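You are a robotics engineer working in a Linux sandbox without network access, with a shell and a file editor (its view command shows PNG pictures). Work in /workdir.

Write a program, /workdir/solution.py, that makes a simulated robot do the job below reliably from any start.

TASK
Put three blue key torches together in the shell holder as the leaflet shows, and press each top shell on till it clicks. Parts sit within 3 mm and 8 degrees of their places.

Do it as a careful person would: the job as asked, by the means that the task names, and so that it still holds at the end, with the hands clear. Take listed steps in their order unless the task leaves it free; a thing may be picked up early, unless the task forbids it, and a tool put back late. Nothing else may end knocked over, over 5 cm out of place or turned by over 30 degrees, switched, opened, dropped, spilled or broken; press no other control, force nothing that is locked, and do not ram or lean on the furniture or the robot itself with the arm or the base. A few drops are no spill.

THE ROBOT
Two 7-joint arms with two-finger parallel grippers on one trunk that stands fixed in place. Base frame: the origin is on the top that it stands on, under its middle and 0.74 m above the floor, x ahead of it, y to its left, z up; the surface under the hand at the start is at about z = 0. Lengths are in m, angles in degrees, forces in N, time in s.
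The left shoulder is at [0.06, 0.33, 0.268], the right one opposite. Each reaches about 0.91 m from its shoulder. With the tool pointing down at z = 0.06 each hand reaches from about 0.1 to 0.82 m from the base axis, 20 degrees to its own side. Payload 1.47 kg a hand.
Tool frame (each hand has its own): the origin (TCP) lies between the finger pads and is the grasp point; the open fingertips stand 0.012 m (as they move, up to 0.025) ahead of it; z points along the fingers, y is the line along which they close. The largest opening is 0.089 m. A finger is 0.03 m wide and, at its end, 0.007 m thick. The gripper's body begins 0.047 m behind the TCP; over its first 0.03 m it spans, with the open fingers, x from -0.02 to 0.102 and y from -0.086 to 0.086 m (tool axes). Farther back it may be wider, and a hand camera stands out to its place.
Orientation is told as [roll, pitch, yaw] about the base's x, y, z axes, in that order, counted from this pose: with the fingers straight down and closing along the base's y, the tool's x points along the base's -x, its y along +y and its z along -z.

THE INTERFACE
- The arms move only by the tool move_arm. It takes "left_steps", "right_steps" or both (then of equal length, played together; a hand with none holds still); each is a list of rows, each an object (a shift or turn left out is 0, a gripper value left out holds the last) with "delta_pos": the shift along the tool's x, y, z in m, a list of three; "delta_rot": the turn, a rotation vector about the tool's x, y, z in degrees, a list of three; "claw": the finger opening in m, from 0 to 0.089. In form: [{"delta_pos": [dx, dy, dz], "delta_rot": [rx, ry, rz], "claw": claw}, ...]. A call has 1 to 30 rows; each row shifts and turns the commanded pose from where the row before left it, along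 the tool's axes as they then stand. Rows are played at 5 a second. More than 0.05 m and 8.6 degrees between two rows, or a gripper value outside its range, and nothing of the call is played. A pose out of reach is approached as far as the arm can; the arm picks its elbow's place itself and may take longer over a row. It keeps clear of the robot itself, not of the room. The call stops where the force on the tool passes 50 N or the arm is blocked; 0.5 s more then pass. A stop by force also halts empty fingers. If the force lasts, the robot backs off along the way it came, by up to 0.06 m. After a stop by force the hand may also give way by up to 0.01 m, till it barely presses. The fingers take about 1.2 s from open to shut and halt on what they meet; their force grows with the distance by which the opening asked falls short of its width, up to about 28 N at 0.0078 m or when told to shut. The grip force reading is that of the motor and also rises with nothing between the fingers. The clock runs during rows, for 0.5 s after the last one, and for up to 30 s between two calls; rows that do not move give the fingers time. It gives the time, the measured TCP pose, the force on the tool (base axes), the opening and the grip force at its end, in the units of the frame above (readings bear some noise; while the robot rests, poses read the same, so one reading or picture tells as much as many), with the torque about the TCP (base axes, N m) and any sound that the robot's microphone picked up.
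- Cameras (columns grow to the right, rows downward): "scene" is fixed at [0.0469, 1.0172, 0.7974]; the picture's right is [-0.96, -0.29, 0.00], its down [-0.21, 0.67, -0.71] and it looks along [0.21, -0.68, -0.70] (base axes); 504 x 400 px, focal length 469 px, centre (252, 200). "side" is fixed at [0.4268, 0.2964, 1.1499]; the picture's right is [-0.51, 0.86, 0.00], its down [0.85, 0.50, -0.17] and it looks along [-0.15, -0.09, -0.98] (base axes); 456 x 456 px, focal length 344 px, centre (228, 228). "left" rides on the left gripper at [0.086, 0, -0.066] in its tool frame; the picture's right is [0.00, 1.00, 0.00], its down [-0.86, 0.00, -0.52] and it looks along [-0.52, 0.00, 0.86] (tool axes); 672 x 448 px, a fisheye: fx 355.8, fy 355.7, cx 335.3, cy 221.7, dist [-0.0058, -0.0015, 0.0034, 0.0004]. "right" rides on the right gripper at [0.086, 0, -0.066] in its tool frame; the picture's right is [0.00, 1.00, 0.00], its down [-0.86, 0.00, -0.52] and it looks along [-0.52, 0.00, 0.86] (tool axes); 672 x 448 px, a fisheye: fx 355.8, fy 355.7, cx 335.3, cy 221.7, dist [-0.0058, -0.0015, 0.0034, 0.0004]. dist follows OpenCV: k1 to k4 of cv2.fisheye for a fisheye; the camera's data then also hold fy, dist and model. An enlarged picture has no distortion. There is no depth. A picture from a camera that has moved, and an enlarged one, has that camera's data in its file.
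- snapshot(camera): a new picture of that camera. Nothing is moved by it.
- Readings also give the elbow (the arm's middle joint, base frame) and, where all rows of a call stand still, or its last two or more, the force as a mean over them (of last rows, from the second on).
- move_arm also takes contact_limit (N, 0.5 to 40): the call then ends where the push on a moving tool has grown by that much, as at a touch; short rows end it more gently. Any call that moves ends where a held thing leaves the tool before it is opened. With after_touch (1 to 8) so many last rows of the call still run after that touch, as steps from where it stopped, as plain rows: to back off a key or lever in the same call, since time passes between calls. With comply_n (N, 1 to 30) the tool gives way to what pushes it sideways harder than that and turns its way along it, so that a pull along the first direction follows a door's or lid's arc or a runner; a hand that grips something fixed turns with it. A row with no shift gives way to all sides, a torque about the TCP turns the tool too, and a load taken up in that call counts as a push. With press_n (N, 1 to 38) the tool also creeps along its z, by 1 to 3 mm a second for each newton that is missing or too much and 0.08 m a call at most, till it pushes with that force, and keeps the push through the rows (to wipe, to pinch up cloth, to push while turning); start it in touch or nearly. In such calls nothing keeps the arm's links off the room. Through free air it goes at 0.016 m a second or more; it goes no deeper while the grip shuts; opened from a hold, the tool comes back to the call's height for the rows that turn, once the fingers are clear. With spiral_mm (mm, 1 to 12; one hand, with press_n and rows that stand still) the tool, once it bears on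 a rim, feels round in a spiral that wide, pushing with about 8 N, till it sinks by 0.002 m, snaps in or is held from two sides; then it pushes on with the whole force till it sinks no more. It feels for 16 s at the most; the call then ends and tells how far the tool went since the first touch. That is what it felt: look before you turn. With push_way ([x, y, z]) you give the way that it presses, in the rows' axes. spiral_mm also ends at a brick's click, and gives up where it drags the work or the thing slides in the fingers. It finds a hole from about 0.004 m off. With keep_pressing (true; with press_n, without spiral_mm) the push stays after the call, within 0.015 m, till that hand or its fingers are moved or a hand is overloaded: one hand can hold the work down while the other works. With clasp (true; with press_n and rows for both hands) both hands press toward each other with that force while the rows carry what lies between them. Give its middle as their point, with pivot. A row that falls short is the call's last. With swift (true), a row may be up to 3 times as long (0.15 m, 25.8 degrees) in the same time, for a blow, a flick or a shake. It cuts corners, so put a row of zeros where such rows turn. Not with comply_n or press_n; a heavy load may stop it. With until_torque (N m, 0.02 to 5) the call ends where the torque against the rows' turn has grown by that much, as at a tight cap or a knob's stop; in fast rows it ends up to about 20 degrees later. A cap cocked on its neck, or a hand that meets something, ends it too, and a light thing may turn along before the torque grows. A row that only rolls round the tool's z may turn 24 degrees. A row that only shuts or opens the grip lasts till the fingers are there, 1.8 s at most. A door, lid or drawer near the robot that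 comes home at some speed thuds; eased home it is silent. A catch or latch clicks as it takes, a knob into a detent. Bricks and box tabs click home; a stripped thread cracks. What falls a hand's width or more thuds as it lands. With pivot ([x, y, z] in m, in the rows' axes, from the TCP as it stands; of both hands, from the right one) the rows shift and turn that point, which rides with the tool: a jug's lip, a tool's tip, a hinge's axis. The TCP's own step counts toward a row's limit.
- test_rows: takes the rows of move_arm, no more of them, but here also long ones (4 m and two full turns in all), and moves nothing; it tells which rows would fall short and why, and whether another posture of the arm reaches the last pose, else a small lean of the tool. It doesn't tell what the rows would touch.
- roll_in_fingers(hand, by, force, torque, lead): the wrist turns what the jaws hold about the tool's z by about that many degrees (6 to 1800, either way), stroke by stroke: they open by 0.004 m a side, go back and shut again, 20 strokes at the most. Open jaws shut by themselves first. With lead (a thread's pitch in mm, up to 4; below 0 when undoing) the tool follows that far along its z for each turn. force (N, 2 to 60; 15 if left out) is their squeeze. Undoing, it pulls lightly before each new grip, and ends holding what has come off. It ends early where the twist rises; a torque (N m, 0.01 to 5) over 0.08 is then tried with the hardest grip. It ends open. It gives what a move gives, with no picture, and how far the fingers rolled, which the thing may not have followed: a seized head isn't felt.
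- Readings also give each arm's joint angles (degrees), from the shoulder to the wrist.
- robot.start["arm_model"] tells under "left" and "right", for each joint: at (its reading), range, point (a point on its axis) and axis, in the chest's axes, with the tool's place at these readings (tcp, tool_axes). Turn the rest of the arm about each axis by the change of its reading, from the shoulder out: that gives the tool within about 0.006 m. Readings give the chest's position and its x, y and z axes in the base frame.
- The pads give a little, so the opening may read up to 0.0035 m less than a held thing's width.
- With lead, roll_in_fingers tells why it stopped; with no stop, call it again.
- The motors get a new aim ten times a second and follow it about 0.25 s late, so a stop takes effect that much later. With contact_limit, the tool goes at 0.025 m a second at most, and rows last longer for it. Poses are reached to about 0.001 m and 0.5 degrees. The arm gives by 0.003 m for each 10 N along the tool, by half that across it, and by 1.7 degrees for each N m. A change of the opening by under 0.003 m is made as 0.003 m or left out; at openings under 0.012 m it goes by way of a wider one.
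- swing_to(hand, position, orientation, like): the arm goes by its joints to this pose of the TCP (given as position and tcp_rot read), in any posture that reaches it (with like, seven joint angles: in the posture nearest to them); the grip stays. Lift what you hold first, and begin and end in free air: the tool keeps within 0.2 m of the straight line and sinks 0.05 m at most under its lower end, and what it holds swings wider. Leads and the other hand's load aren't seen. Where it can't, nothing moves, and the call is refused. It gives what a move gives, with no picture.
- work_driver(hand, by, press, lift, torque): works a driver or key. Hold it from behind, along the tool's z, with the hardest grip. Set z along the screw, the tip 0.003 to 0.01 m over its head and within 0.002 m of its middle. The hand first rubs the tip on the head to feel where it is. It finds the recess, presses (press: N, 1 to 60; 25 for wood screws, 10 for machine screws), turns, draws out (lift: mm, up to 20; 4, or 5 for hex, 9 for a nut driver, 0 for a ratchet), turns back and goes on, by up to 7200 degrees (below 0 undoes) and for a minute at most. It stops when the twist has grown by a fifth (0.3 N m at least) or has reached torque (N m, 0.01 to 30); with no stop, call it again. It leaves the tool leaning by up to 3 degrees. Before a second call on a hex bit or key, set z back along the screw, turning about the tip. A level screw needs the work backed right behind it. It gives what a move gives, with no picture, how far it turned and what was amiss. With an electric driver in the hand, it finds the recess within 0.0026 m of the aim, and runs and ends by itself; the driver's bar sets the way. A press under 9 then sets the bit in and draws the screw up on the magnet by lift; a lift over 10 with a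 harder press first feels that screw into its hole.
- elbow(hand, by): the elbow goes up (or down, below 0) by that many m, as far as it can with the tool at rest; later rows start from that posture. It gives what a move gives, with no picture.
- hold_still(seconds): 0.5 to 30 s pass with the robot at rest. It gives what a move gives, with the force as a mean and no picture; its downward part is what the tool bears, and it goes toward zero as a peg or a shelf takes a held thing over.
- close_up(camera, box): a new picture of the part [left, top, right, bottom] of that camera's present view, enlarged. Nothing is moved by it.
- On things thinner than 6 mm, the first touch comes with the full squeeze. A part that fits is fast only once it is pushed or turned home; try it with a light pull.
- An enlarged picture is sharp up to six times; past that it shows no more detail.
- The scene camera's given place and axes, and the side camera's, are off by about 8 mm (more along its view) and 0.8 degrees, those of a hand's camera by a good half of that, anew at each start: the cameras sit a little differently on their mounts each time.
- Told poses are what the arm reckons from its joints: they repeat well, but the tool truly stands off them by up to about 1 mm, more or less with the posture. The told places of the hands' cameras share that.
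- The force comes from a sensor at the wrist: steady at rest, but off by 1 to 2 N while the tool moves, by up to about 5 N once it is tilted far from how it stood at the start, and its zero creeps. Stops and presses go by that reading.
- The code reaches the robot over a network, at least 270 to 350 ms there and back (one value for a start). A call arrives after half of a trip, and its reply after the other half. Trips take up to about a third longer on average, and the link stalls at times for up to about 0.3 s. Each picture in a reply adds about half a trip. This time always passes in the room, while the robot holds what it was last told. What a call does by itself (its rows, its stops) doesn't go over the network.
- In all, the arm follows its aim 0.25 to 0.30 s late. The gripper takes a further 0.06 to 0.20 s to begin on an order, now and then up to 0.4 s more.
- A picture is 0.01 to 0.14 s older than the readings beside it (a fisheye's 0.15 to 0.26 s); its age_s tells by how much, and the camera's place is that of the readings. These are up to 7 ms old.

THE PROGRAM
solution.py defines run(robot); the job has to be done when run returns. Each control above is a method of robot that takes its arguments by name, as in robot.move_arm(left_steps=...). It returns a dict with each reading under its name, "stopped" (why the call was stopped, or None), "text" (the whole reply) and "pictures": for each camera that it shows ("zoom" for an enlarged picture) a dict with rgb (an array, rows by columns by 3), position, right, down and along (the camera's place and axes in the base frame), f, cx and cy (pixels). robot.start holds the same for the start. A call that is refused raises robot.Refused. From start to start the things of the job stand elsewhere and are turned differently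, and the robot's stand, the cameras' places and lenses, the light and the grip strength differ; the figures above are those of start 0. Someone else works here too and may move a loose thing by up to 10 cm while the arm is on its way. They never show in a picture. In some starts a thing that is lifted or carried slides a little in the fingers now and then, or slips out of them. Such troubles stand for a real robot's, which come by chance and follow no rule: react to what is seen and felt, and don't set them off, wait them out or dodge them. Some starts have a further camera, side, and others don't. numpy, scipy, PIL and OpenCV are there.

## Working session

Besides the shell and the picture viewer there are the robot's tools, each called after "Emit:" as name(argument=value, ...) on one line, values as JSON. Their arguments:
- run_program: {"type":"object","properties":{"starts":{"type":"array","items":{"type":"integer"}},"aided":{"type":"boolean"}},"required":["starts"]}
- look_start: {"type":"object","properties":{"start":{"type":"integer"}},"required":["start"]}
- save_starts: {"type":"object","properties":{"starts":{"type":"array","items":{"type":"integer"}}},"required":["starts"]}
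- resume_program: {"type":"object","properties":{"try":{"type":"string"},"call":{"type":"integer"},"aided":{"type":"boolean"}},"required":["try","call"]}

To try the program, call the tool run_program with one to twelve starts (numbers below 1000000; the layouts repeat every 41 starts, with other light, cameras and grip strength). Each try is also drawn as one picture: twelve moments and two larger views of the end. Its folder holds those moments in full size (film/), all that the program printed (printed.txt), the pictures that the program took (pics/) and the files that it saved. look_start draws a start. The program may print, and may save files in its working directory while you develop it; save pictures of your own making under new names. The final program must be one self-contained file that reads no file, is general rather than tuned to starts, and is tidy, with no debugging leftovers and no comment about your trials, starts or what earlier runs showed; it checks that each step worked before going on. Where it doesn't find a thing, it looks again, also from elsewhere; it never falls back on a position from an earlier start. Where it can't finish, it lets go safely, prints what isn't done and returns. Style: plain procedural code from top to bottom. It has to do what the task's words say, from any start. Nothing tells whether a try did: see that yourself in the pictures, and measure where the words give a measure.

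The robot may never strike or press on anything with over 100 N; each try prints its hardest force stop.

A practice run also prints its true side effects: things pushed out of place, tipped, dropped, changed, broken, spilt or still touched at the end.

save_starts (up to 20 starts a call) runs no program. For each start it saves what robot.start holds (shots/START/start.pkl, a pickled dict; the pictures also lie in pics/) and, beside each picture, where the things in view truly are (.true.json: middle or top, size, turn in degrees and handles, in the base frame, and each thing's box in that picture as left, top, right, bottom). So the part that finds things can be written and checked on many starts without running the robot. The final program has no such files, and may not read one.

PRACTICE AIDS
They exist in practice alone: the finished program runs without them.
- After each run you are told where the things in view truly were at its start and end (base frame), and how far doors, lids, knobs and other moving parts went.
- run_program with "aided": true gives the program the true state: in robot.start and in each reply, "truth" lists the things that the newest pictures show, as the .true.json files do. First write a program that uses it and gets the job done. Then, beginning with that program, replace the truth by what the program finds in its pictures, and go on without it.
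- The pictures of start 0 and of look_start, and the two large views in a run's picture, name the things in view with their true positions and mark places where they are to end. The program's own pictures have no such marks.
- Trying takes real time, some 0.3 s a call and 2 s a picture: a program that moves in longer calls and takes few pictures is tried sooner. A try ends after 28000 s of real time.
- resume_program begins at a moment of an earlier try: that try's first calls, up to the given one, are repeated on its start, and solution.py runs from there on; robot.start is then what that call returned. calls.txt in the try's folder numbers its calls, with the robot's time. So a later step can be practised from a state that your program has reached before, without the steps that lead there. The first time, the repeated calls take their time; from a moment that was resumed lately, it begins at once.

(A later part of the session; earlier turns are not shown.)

```bash
cd /workdir; ls; ls src dev tools runs; cat tools/build.sh; cat src/00_head.py src/10_mesh.py src/15_models.py
```

```text
__pycache__
dev
pics
runs
shots
solution.py
src
start0
tools
v
dev:
log.py
steps.py
stock.py
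survey.py

runs:
002_start0
003_start0
004_start0
005_start0
006_start0
007_start0
008_start0
008_start1
008_start2
008_start3
008_start4
008_start5
008_start6
008_start7
008_start8
008_start9
009_start0
010_start0

src:
00_head.py
10_mesh.py
15_models.py
20_fit.py
30_motion.py
40_look.py
45_room.py
50_find.py

tools:
base.py
build.sh
cal0.py
cal0r.py
cal1.py
fit_refl.py
fit_shell.py
fit_small.py
geo.py
he0_left.npy
he0_right.npy
montage.py
outline.pkl
outline.py
shell_T.pkl
shell_p.npy
stats.py
t1.py
vis.py
zm.py
#!/bin/bash
# build.sh [dev files...]
cd /workdir; cat src/[0-8]*.py "$@" > solution.py; python -m py_compile solution.py && wc -l solution.py
"""Assemble three key torches in the shell holder.

Lengths are in mm and angles in degrees, except at the robot's interface.
A pose is a 4 x 4 matrix. A torch's frame has x along the lamp's axis towards
the mouth, y towards the finger hole, and z = 0 under its bottom shell.
"""
import cv2
import numpy as np
from scipy import ndimage
from scipy.optimize import least_squares
from scipy.spatial import cKDTree
from scipy.spatial.transform import Rotation

# ------------------------------------------------------------------ poses


def shift(x=0.0, y=0.0, z=0.0):
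    pose = np.eye(4)
    pose[:3, 3] = x, y, z
    return pose


def turn(x=0.0, y=0.0, z=0.0):
    """The pose that turns by this rotation vector."""
    pose = np.eye(4)
    pose[:3, :3] = cv2.Rodrigues(np.radians([x, y, z], dtype=float))[0]
    return pose


def pose_from(six):
    return shift(*six[:3]) @ turn(*six[3:6])


def six_of(pose):
    return np.r_[pose[:3, 3], Rotation.from_matrix(pose[:3, :3]).as_rotvec(degrees=True)]


def inverse(pose):
    return np.linalg.inv(pose)


def apply(pose, points):
    return np.asarray(points, float) @ pose[:3, :3].T + pose[:3, 3]


def yaw_of(pose):
    return np.degrees(np.arctan2(pose[1, 0], pose[0, 0]))


def norm(vectors):
    return np.linalg.norm(vectors, axis=-1)


def gap_between(a, b):
    """Distance and angle between two poses."""
    six = six_of(inverse(a) @ b)
    return norm(six[:3]), norm(six[3:])


# ------------------------------------------------------------------ meshes


def loft(rings, closed=True, caps=False):
    """A surface through rows of points, as vertices, triangles and wires."""
    rings = np.asarray(rings, float)
    index = np.arange(rings.size // 3).reshape(rings.shape[:2])
    a = index if closed else index[:, :-1]
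    b = np.roll(index, -1, 1)[:, :a.shape[1]]
    faces = [np.stack([a[:-1], b[:-1], b[1:]], -1), np.stack([a[:-1], b[1:], a[1:]], -1)]
    if caps:
        faces += [np.stack([np.full(len(r) - 2, r[0]), r[1:-1], r[2:]], -1) for r in index[[0, -1]]]
    return rings.reshape(-1, 3), np.vstack([f.reshape(-1, 3) for f in faces]), np.zeros((0, 2), int)


def wire(line, z, closed=True):
    """A level line that shows as an edge and hides nothing."""
    a = np.arange(len(line) - (not closed))
    return np.c_[line, np.full(len(line), z)], np.zeros((0, 3), int), np.c_[a, (a + 1) % len(line)]


def moved(pose, piece):
    return (apply(pose, piece[0]),) + piece[1:]


def rectangle(x0, x1, y0, y1):
    return np.array([(x0, y0), (x1, y0), (x1, y1), (x0, y1)], float)


def circle(radius, count=24):
    angles = np.arange(count) * 2 * np.pi / count
    return radius * np.c_[np.cos(angles), np.sin(angles)]


def prism(line, z0, z1):
    return loft([wire(line, z)[0] for z in (z0, z1)], caps=True)


def box(x0, x1, y0, y1, z0, z1):
    return prism(rectangle(x0, x1, y0, y1), z0, z1)


def lathe(profile, count=24, caps=True):
    """A body round the z axis, from (z, radius) pairs."""
    return loft([wire(circle(r, count), z)[0] for z, r in profile], caps=caps)


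def mesh(pieces):
    """Join pieces, and list each edge with the two vertices that face it."""
    starts = np.cumsum([0] + [len(p[0]) for p in pieces])
    points = np.vstack([p[0] for p in pieces])
    faces = np.vstack([p[1] + s for p, s in zip(pieces, starts)])
    facing = {tuple(w + s): [] for p, s in zip(pieces, starts) for w in p[2]}
    for face in faces:
        for k in range(3):
            facing.setdefault(tuple(sorted(np.delete(face, k))), []).append(face[k])
    edges = np.array(list(facing))
    wings = np.array([w if len(w) == 2 else e for e, w in facing.items()])
    along = points[edges[:, 1]] - points[edges[:, 0]]
    n0, n1 = (np.cross(along, points[w] - points[edges[:, 0]]) for w in wings.T)
    sharp = -(n0 * n1).sum(1) <= np.cos(np.radians(50)) * norm(n0) * norm(n1)
    return dict(points=points, faces=faces, edges=edges, wings=wings, sharp=sharp)




def middle_of(model):
    return (model['points'].min(0) + model['points'].max(0)) / 2


def size_of(model):
    return norm(model['points'] - middle_of(model)).max()


# ------------------------------------------------------------------ the parts, as measured in close pictures

RIM = 16.0
PLATE = 8.0
NEST_PITCH = 80.0

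# Sections of a shell: x, its two sides at the rim, and its depth.
SECTIONS = np.array([
    (-43.8, -1.0, 4.2, 2.3), (-43.4, -3.6, 6.6, 4.0), (-42.7, -6.1, 9.6, 5.9), (-41.5, -9.0, 12.3, 7.6),
    (-39.5, -12.1, 15.4, 9.6), (-37, -14.6, 18.0, 11.6), (-34, -16.9, 20.3, 13.4), (-31, -18.4, 21.9, 14.7),
    (-28, -18.9, 23.2, 15.4), (-24, -18.9, 24.3, 15.8), (-19, -18.9, 25.1, 16), (-13, -18.9, 25.5, 16),
    (-7, -18.9, 25.2, 16), (-2, -18.9, 24.4, 16), (2, -18.9, 23.3, 15.8), (5, -18.4, 22.1, 15.1),
    (8, -17.1, 20.3, 14.2), (11, -15.0, 18.2, 13.9), (13, -14.1, 16.2, 13.9), (15, -14.1, 14.2, 14.1),
    (18, -14.6, 14.6, 14.6), (22, -15.5, 15.5, 15.4), (26, -16.3, 16.3, 16), (43.5, -16.3, 16.3, 16),
    (44.2, -15.7, 15.7, 15.5)])
OUTLINE = np.vstack([SECTIONS[::-1, [0, 2]], SECTIONS[:, [0, 1]]])
HOLE = circle(1) * [13.83, 4.18] + [-15.0, 14.0] - np.outer(2 * circle(1)[:, 0] ** 2 - 1, [0, 0.56])
NOTCH = shift(7.4, 15.26, 12.0) @ turn(z=-38.5)
ALONG_X = turn(y=90)


def inset(line, by):
    along = np.gradient(line, axis=0)
    return line + by * along[:, ::-1] * [-1, 1] / norm(along)[:, None]


def dome(sections, sense):
    """A shell's outside; sense is 1 for the top shell and -1 for the bottom one."""
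    x, low, high, depth = sections.T[:, :, None]
    power = 2 / np.interp(x, [5, 18], [2.35, 2.0])
    across, up = circle(1, 28)[:15].T
    y = (high + low + (high - low) * np.sign(across) * np.abs(across) ** power) / 2
    return loft(np.stack([x + 0 * y, y, RIM + sense * depth * np.abs(up) ** power], -1), closed=False)


def lip(x, sense):
    return moved(shift(z=RIM) @ ALONG_X, wire(circle(12.42)[:13, ::-1] * [-sense, 1], x, False))


def bottom_shell():
    inner, collar = inset(OUTLINE, 1.57), inset(HOLE, -1.57)
    inner[[1, -2], 0] = 42.6
    pieces = [dome(SECTIONS, -1), lip(44.2, -1), lip(42.65, -1)]
    pieces += [wire(part, RIM, False) for part in (inner[1:6], inner[9:24], inner[26:-1])]
    pieces += [wire(HOLE, RIM), wire(collar, RIM)]
    pieces += [box(x - 1.55, x + 1.55, y, y + 2, 7, 13.05) for x in (-21.03, -3.11) for y in (-13.64, 2.93)]
    pieces += [box(-28.8, -26.84, -9.0, 0.95, 7, 13.05), box(11.77, 13.6, -4, 4, 7, 13.05),
               box(17.26, 19.33, -4.95, 4.95, 7, 14.1), box(-36.4, -34.6, -3, 6.3, 11.7, 15.6)]
    pieces += [box(19.7, 24.3, y, y + 2.94, 11, 14.1) for y in (-12.8, 9.86)]
    pieces += [moved(NOTCH, box(x, x + 3.45, -3.5, -1.65, 0, 3.5)) for x in (-6.45, 3.0)]
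    post = lathe([(12, 2.73), (RIM, 2.73), (RIM, 1.07), (18.4, 1.07), (19.2, 0.5)], 10)
    return mesh(pieces + [moved(shift(x, y), post) for x, y in ((15.92, 9.35), (15.92, -9.35), (-34.43, -7.98))])


def top_shell(sections=SECTIONS, flare=0.6):
    hole = inset(HOLE, -flare)
    low, high, depth = (np.interp(hole[:, 0], sections[:, 0], column) for column in sections.T[1:])
    height = depth * (1 - np.abs((2 * hole[:, 1] - high - low) / (high - low)) ** 2.35) ** (1 / 2.35)
    return mesh([dome(sections, 1), lip(44.2, 1), wire(hole, RIM + height)])


def cell_module():
    return mesh([box(-18.4, 10.1, -8.8, 3.46, 0, 17.85), box(-18.9, 19.1, 3.46, 5.09, 0, 17.85),
                 box(11.6, 17.6, 5.09, 7.9, 6, 11.85), wire(rectangle(-15, 6.65, -5, 1.45), 17.85),
                 moved(shift(14.6, 0, 9) @ turn(x=-90), lathe([(7.9, 1.8), (9.15, 1.8)], 10))])


def reflector():
    profile = [(-11, 8.75), (-10.19, 9.56), (-8.41, 9.56), (-8.41, 5.66), (-5.88, 5.66), (-3, 8.21), (0.5, 10.35),
               (4, 11.98), (7.28, 12.86), (7.28, 13.88), (10.75, 13.88), (10.75, 12.53), (-4.9, 3.0)]
    return mesh([moved(ALONG_X, lathe(profile))])


def button():
    angles = np.radians(np.arange(16) // 4 * 90 + np.arange(16) % 4 * 30)
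    corners = np.repeat([(1, 1), (-1, 1), (-1, -1), (1, -1)], 4, 0) * [2.77, 2.02]
    rings = [wire(corners + r * np.c_[np.cos(angles), np.sin(angles)], y)[0]
             for y, r in ((-0.09, 1.76), (4.24, 1.76), (5.12, 1.52), (5.76, 0.88), (6.0, 0.15))]
    return mesh([box(-2.45, 2.45, -5.9, -2.19, 0, 7.55), box(-6.56, 6.56, -2.19, -0.09, 0, 7.55),
                 moved(shift(z=3.78) @ turn(x=-90), loft(rings, caps=True))])


def swivel_ring():
    loop = [(-1.02, 13.1), (-1.02, 14.6), (-0.7, 14.9), (0.7, 14.9), (1.02, 14.6), (1.02, 13.1), (-1.02, 13.1)]
    barrel = [(3.82, 2.62), (6.86, 4.24), (13.96, 4.24), (14.85, 3.35), (14.85, 1.94), (18.81, 1.94),
              (18.81, 3.35), (19.7, 4.24), (22.07, 4.24), (22.96, 3.35)]
    return mesh([moved(shift(-8.2), lathe(loop, 32, False)), moved(ALONG_X, lathe(barrel, 16))])


def holder():
    """The printed outlines on the plate, whose top is z = 0."""
    return mesh([wire(line + [0, k * NEST_PITCH], 0) for k in (-1, 0, 1) for line in (OUTLINE, HOLE)])


def leaflet():
    """The corners of the leaning card and of its foot; its front edge lies along y."""
    return np.array([(x, y, z) for y in (-212, 212) for x, z in ((0, 0), (150, 265), (190, 0))], float)


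# For each kind of part: its mesh and colour, how it lies before it is taken, and its place in the torch.
KINDS = {
    'bottom shell': dict(model=bottom_shell(), colour='blue', lie=shift(), seat=shift()),
    'cell module': dict(model=cell_module(), colour='pale', lie=shift(), seat=shift(-7.7, -2.5, 7.07)),
    'reflector': dict(model=reflector(), colour='pale', lie=shift(z=11.9) @ turn(y=-14), seat=shift(31, 0, RIM)),
    'button': dict(model=button(), colour='pink', lie=shift(), seat=NOTCH @ shift(0, 1.44, 0.1)),
    'swivel ring': dict(model=swivel_ring(), colour='tray', lie=shift(z=12.7), seat=shift(-60.2, 1.65, RIM)),
    'top shell': dict(model=top_shell(), colour='blue', lie=shift(z=-RIM), seat=shift()),
}
HOLDER = holder()
PLATE_CORNERS = wire(rectangle(-100, 62, -127, 133), 0)[0]
```

```bash
cd /workdir; cat src/20_fit.py src/30_motion.py src/40_look.py
```

```text
# ------------------------------------------------------------------ fitting meshes to pictures


def pixels(view, points):
    """Where points of the camera's frame show in the picture."""
    x, y, z = np.moveaxis(points, -1, 0)
    if 'dist' not in view:
        z = np.maximum(z, 1.0)
        return np.stack([view['f'] * x / z, view['f'] * y / z], -1) + view['centre']
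    radius = np.hypot(x, y) + 1e-9
    angle = np.arctan2(radius, z)
    scale = view['f'] * angle * np.polyval(np.r_[view['dist'][::-1], 1], np.minimum(angle, 1.3) ** 2) / radius
    return np.stack([x * scale, y * scale], -1) + view['centre']


def cross2(a, b):
    return a[..., 0] * b[..., 1] - a[..., 1] * b[..., 0]


def hidden(points, triangles):
    """Which points lie behind one of the triangles; all in the camera's frame."""
    triangles = triangles[(triangles[..., 2] > 5).all(1)]
    spots = points[:, :2] / points[:, 2:]
    corners = triangles[..., :2] / triangles[..., 2:]
    inside = ((spots[:, None] >= corners.min(1)) & (spots[:, None] <= corners.max(1))).all(2)
    i, k = np.nonzero(inside)
    arms = corners[k] - spots[i, None]
    shares = cross2(np.roll(arms, -1, 1), np.roll(arms, -2, 1))
    shares /= shares.sum(1, keepdims=True) + 1e-15
    behind = (shares > -1e-6).all(1) & ((shares / triangles[k, :, 2]).sum(1) * (points[i, 2] - 0.6) > 1)
    return np.bincount(i[behind], minlength=len(points)) > 0


def edge_samples(model, pose, view, count):
    """Points along the model's edges that the camera sees, and the edges' normals in the picture.

    pose is the model's place in the camera's frame.
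    """
    points = apply(pose, model['points'])
    spots = pixels(view, points)
    a, b = model['edges'].T
    along = spots[b] - spots[a]
    sides = [cross2(along, spots[w] - spots[a]) for w in model['wings'].T]
    length = np.cumsum(norm(along) * (model['sharp'] | (sides[0] * sides[1] > 0)))
    at = (np.arange(count) + 0.5) * length[-1] / count
    k = np.searchsorted(length, at)
    share = ((length[k] - at) / norm(along[k]))[:, None]
    seen = points[a[k]] * share + points[b[k]] * (1 - share)
    spot = pixels(view, seen)
    size = view['image'].shape[1::-1]
    good = ((spot > 4) & (spot < np.array(size) - 5)).all(1) & (seen[:, 2] > 20)
    good[good] = ~hidden(seen[good], np.vstack([points[model['faces']], view['screens']]))
    normals = along[k, ::-1] * [1, -1] / norm(along[k])[:, None]
    return apply(inverse(pose), seen[good]), normals[good]


def lookup(image, spots):
    """The image's values at fractional pixels; spots has three or more axes."""
    flat = spots.reshape(spots.shape[0], -1, 2).astype(np.float32)
    values = cv2.remap(image, flat, None, cv2.INTER_LINEAR, borderMode=cv2.BORDER_REPLICATE)
    return values.reshape(spots.shape[:-1] + image.shape[2:])


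def edge_strength(view, slope):
    """From 0 to 1, how surely this change of colour per pixel is an edge."""
    return slope ** 2 / (slope ** 2 + view['faint'] ** 2)


def edge_offers(view, spots, normals, reach):
    """The strongest edges along each normal: how many pixels away, and how sure."""
    steps = np.arange(-reach - 2, reach + 3)
    beside = np.arange(-4, 5, 2)[:, None] * (normals[:, None, ::-1] * [1, -1])
    lines = spots[:, None, None] + steps[:, None, None] * normals[:, None, None] + beside[:, None]
    colours = lookup(view['image'], lines).mean(2)
    slope = norm(colours[:, 2:] - colours[:, :-2]) / 2
    left, middle, right = slope[:, :-2], slope[:, 1:-1], slope[:, 2:]
    peaks = np.where((middle > left) & (middle >= right), middle, 0)
    places = steps[2:-2] + np.clip(0.5 * (left - right) / np.minimum(left + right - 2 * middle, -1e-6), -1, 1)
    best = np.argsort(-peaks, 1)[:, :4]
    return np.take_along_axis(places, best, 1), edge_strength(view, np.take_along_axis(peaks, best, 1))


def fit(model, views, place, values, leeway, spreads=(1.0, 0.4, 0.15), count=900):
    """Change the values till the model's edges lie on the pictures' edges.

    place(values, view) is the model's pose in that camera's frame. leeway is how far each
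    value may stray from 0, and spreads how far off the edges may lie in each round.
    Returns the values and the share of the edges that was found.
    """
    values = np.array(values, float)
    found = 0.0
    for spread in spreads:
        sets = []
        for view in views:
            pose = place(values, view)
            points, normals = edge_samples(model, pose, view, count)
            if len(points) < 20:
                continue
            seen = apply(pose, points)
            grain = np.median(seen[:, 2]) / view['f']
            spots = pixels(view, seen)
            places, sure = edge_offers(view, spots, normals, int(2.5 * spread / grain) + 2)
            sets.append((view, points, normals * grain, spots, places * grain, sure))
        if not sets:
            return values, 0.0
        places, sure = (np.vstack([s[k] for s in sets]) for k in (4, 5))

        def offsets(v):
            return np.concatenate([((pixels(view, apply(place(v, view), points)) - spots) * normals).sum(1)
                                   for view, points, normals, spots, _, _ in sets])

        start = values.copy()
        base = offsets(start)
        slopes = np.stack([(offsets(start + d) - base) / 0.01 for d in 0.01 * np.eye(len(start))], 1)
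        for width in np.geomspace(spread, max(0.45 * spread, 0.1), 12):
            misses = places - (slopes @ (values - start))[:, None]
            votes = sure * np.exp(-0.5 * (misses / width) ** 2)
            found = votes.max(1).mean()
            votes /= votes.sum(1, keepdims=True) + 0.25
            trust = 60 * len(sets) / len(votes) / (0.03 + 0.5 * width) ** 2
            normal = trust * (slopes.T * votes.sum(1)) @ slopes + np.diag(1 / np.square(leeway))
            values += np.linalg.solve(normal, trust * slopes.T @ (votes * misses).sum(1) - values / np.square(leeway))
    return values, found




def refine(model, views, pose, leeway, spreads=(1.0, 0.4, 0.15), axes=None):
    """The pose near this one that fits best, and the share of the edges found.

    leeway is along and about the axes, which are level and follow the model's x unless given.
    """
    frame = turn(z=yaw_of(pose)) if axes is None else axes.copy()
    frame[:3, 3] = apply(pose, middle_of(model))
    rest = inverse(frame) @ pose
    values, found = fit(model, views, lambda v, view: inverse(view['pose']) @ frame @ pose_from(v) @ rest,
                        np.zeros(6), np.array(leeway, float), spreads)
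    return frame @ pose_from(values) @ rest, found


def overhead(view, middle, half, grain):
    """The same picture as a camera at its place would take it straight down.

    It shows a square round the middle, with grain mm to a pixel at the middle's height.
    """
    place = view['pose'][:3, 3]
    steps = np.arange(-half, half + grain / 2, grain)
    ground = middle + np.stack(np.broadcast_arrays(steps, -steps[:, None], 0.0), -1)
    seen = apply(inverse(view['pose']), ground)
    spots = pixels(view, seen)
    coarser = grain * view['f'] / norm(middle - place)
    image = cv2.GaussianBlur(view['image'], (0, 0), max(0.5 * coarser - 0.4, 0.01))
    shown = ((spots > 1) & (spots < np.array(image.shape[1::-1]) - 2)).all(-1) & (seen[..., 2] > 0)
    pose = shift(*place) @ turn(x=180)
    return dict(f=(place[2] - middle[2]) / grain, centre=((place - ground[0, 0]) * [1, -1, 0])[:2] / grain,
                image=lookup(image, spots), faint=view['faint'] + 3, pose=pose, ground=ground, shown=shown,
                screens=apply(inverse(pose) @ view['pose'], view['screens']))


def search(model, view, guess, reach, swing, count=3):
    """The poses that match best among those within reach mm and swing degrees of the guess."""
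    middle, size = apply(guess, middle_of(model)), size_of(model)
    grain = max(0.25 + size / 60, 0.8 * norm(middle - view['pose'][:3, 3]) / view['f'])
    span = int(reach / grain) + 1
    top = overhead(view, middle, 1.4 * size + reach + 4 * grain, grain)
    slopes = np.stack([cv2.Sobel(top['image'], cv2.CV_32F, *d) / 8 for d in ((1, 0), (0, 1))], -1)
    whole = norm(norm(slopes)) + 1e-6
    maps = []
    for normal in circle(1, 24)[:12]:
        slope = norm(slopes @ normal)
        match = edge_strength(top, slope) * (slope / whole) ** 6 * top['shown']
        maps.append(np.pad(cv2.GaussianBlur(match, (0, 0), 0.8), span))
    windows = np.lib.stride_tricks.sliding_window_view(np.array(maps), (2 * span + 1,) * 2, (1, 2))
    turns = int(swing / np.degrees(2 * grain / size))
    poses = [shift(*middle) @ turn(z=yaw) @ shift(*-middle) @ guess
             for yaw in np.linspace(-swing, swing, 2 * turns + 3)]
    scores = np.zeros((len(poses),) + windows.shape[3:])
    for pose, score in zip(poses, scores):
        seen = inverse(top['pose']) @ pose
        points, normals = edge_samples(model, seen, top, 240)
        columns, rows = np.rint(pixels(top, apply(seen, points))).astype(int).T
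        bins = np.rint(np.arctan2(normals[:, 1], normals[:, 0]) * 12 / np.pi).astype(int) % 12
        score += windows[bins, rows, columns].sum(0) / (len(bins) + 10)
    peaks = np.flatnonzero(scores == ndimage.maximum_filter(scores, (7, 9, 9), mode='nearest'))
    best = np.unravel_index(peaks[np.argsort(-scores.flat[peaks])[:count]], scores.shape)
    return [shift((column - span) * grain, (span - row) * grain) @ poses[k] for k, row, column in zip(*best)]


def locate(model, view, guess, reach, swing, leeway, count=3):
    """Search, then fit: poses with the share of the edges found, the best first."""
    rough = 0.4 + size_of(model) / 50
    fine = max(0.2, 0.8 * norm(guess[:3, 3] - view['pose'][:3, 3]) / view['f'])
    fits = [refine(model, [view], pose, leeway, np.geomspace(max(rough, fine), fine, 3))
            for pose in search(model, view, guess, reach, swing, count)]
    return sorted(fits, key=lambda result: -result[1])


# ------------------------------------------------------------------ moving an arm

DOWN = np.diag([-1.0, 1.0, -1.0, 1.0])
WIDEST = 88.9


def hand_pose(x, y, z, yaw, pitch=0.0):
    return shift(x, y, z) @ turn(z=yaw) @ turn(y=pitch) @ DOWN


def note(arm, reply):
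    """Keep the readings of a reply, and return why its call was stopped."""
    hand = arm['hand']
    angles = Rotation.from_euler('xyz', reply[hand + '_tcp_rot'], degrees=True).as_rotvec(degrees=True)
    arm['pose'] = shift(*np.multiply(reply[hand + '_position'], 1000)) @ turn(*angles) @ DOWN
    arm['gap'] = 1000 * reply[hand + '_finger_gap']
    arm['force'] = np.array(reply.get(hand + '_mean force', reply[hand + '_contact_force']))
    arm['squeeze'] = reply[hand + '_grasp_force']
    arm['wrist'] = reply[hand + '_joint angles'][6]
    arm['text'] = reply.get('text', '')
    return reply.get('stopped')


def polar(arm, pose):
    """A tool pose as radius and bearing from the shoulder, height, twist and two angles of lean.

    The twist runs from 0 to 360, and the wrist can't pass from one end to the other.
    """
    x, y = pose[:2, 3] - arm['shoulder'][:2]
    bearing = np.degrees(np.arctan2(y, x))
    axis = np.cross([0, 0, -1], pose[:3, 2])
    lean = axis * np.degrees(np.arctan2(norm(axis), -pose[2, 2])) / (norm(axis) + 1e-12)
    yaw = yaw_of(turn(*-lean) @ pose @ DOWN)
    return np.r_[np.hypot(x, y), bearing, pose[2, 3], (yaw - bearing) % 360, apply(turn(z=-yaw), lean)[:2]]


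def unpolar(arm, radius, bearing, height, twist, roll=0.0, pitch=0.0):
    foot = shift(*arm['shoulder'][:2]) @ turn(z=bearing) @ shift(radius, 0, height)
    return foot @ turn(z=twist) @ turn(roll, pitch) @ DOWN


def path(arm, goals, step=40.0, start=None):
    """Poses round the shoulder through the goals, near enough to each other to be rows."""
    a = polar(arm, arm['pose'] if start is None else start)
    if start is None:
        a[3] += 360 * np.round((180 + arm['side'] * arm['wrist'] - a[3]) / 360)
    poses = []
    for goal in goals:
        b = polar(arm, goal)
        d = b - a
        length = norm([d[0], d[2], np.radians(d[1]) * max(a[0], b[0])])
        count = int(max(length / step, (abs(d[1] + d[3]) + norm(d[4:])) / 8) + 0.999) or 1
        poses += [unpolar(arm, *(a + d * (k + 1) / count)) for k in range(count)]
        a = b
    return poses


def rows_through(start, poses):
    steps = [six_of(inverse(a) @ b) for a, b in zip([start] + poses, poses)]
    return [{'delta_pos': (s[:3] / 1000).tolist(), 'delta_rot': s[3:].tolist()} for s in steps]


def play(arm, rows, **options):
    for k in range(0, len(rows), 30):
        stopped = note(arm, arm['robot'].move_arm(**{arm['hand'] + '_steps': rows[k:k + 30]}, **options))
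        if stopped:
            return stopped
    return None


def move(arm, goals, step=40.0, claw=None, **options):
    rows = rows_through(arm['pose'], path(arm, goals, step))
    if claw is not None:
        rows[0]['claw'] = claw / 1000
    return play(arm, rows, **options)


def set_fingers(arm, claw):
    return play(arm, [{'claw': claw / 1000}, {}])


def raised(pose, by):
    return shift(z=by) @ pose


def at_height(pose, height):
    return raised(pose, height - pose[2, 3])


def tip_ahead(gap):
    """How far the fingertips stand ahead of the TCP at this opening."""
    return np.sqrt(55 ** 2 - (gap / 2 - 9) ** 2) - 29.8


# ------------------------------------------------------------------ taking pictures


def camera_pose(picture):
    pose = shift(*np.multiply(picture['position'], 1000))
    axes = np.stack([picture['right'], picture['down'], picture['along']], 1)
    pose[:3, :3] = Rotation.from_matrix(axes).as_matrix()
    return pose


def lens_of(picture):
    lens = dict(f=picture['f'], centre=np.array([picture['cx'], picture['cy']]) - 0.5)
    if picture.get('model') == 'fisheye':
        lens['dist'] = np.array(picture['dist'])
    return lens


def finger_screens(gap):
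    """Triangles, in the tool's frame, that hide what the fingers hide."""
    tip, near = tip_ahead(gap), gap / 2 - 0.3
    sections = [(tip + 0.5, 16.5, 7.8), (tip - 8, 16.5, 9), (tip - 45, 16.5, 16), (tip - 75, 24, 45)]
    points, faces, _ = loft([wire(rectangle(-x, x, near, near + y), z)[0] for z, x, y in sections], caps=True)
    return np.vstack([points[faces], points[faces] * [1, -1, 1]])


def view_from(arm, picture):
    image = cv2.GaussianBlur(np.asarray(picture['rgb'], np.float32), (0, 0), 0.6 if 'dist' in picture else 1.0)
    noise = np.median(norm(image[::3, 2::3] - image[::3, :-2:3])) / 2
    return dict(lens_of(picture), image=image, faint=1.0 + 2 * noise, arm=arm, tool=arm['pose'],
                pose=arm['pose'] @ arm['eye'], screens=apply(inverse(arm['eye']), finger_screens(arm['gap'])))


def wide_view(arm):
    return view_from(arm, arm['robot'].snapshot(camera=arm['hand'])['pictures'][arm['hand']])


def close_view(arm, points, margin=4.0):
    """An enlarged picture that holds these points of the base frame."""
    seen = apply(inverse(arm['pose'] @ arm['eye']), points)
    spots = pixels(arm['lens'], seen)
    room = margin * arm['lens']['f'] / norm(seen).min()
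    middle = np.clip((spots.min(0) + spots.max(0)) / 2, 20, arm['size'] - 20)
    half = max(np.ptp(spots, axis=0).max() / 2 + room, 30)
    box = np.r_[np.maximum(middle - half, 0), np.minimum(middle + half, arm['size'])]
    reply = arm['robot'].close_up(camera=arm['hand'], box=[int(edge) for edge in box])
    return view_from(arm, reply['pictures']['zoom'])


def new_arm(robot, hand):
    side = 1 if hand == 'left' else -1
    arm = dict(robot=robot, hand=hand, side=side, parked=False, shoulder=np.array([60.0, 330.0 * side, 268.0]))
    note(arm, robot.start)
    picture = robot.snapshot(camera=hand)['pictures'][hand]
    arm['eye'] = inverse(arm['pose']) @ camera_pose(picture)
    arm['lens'], arm['size'] = lens_of(picture), np.array(np.shape(picture['rgb'])[1::-1])
    return arm
```

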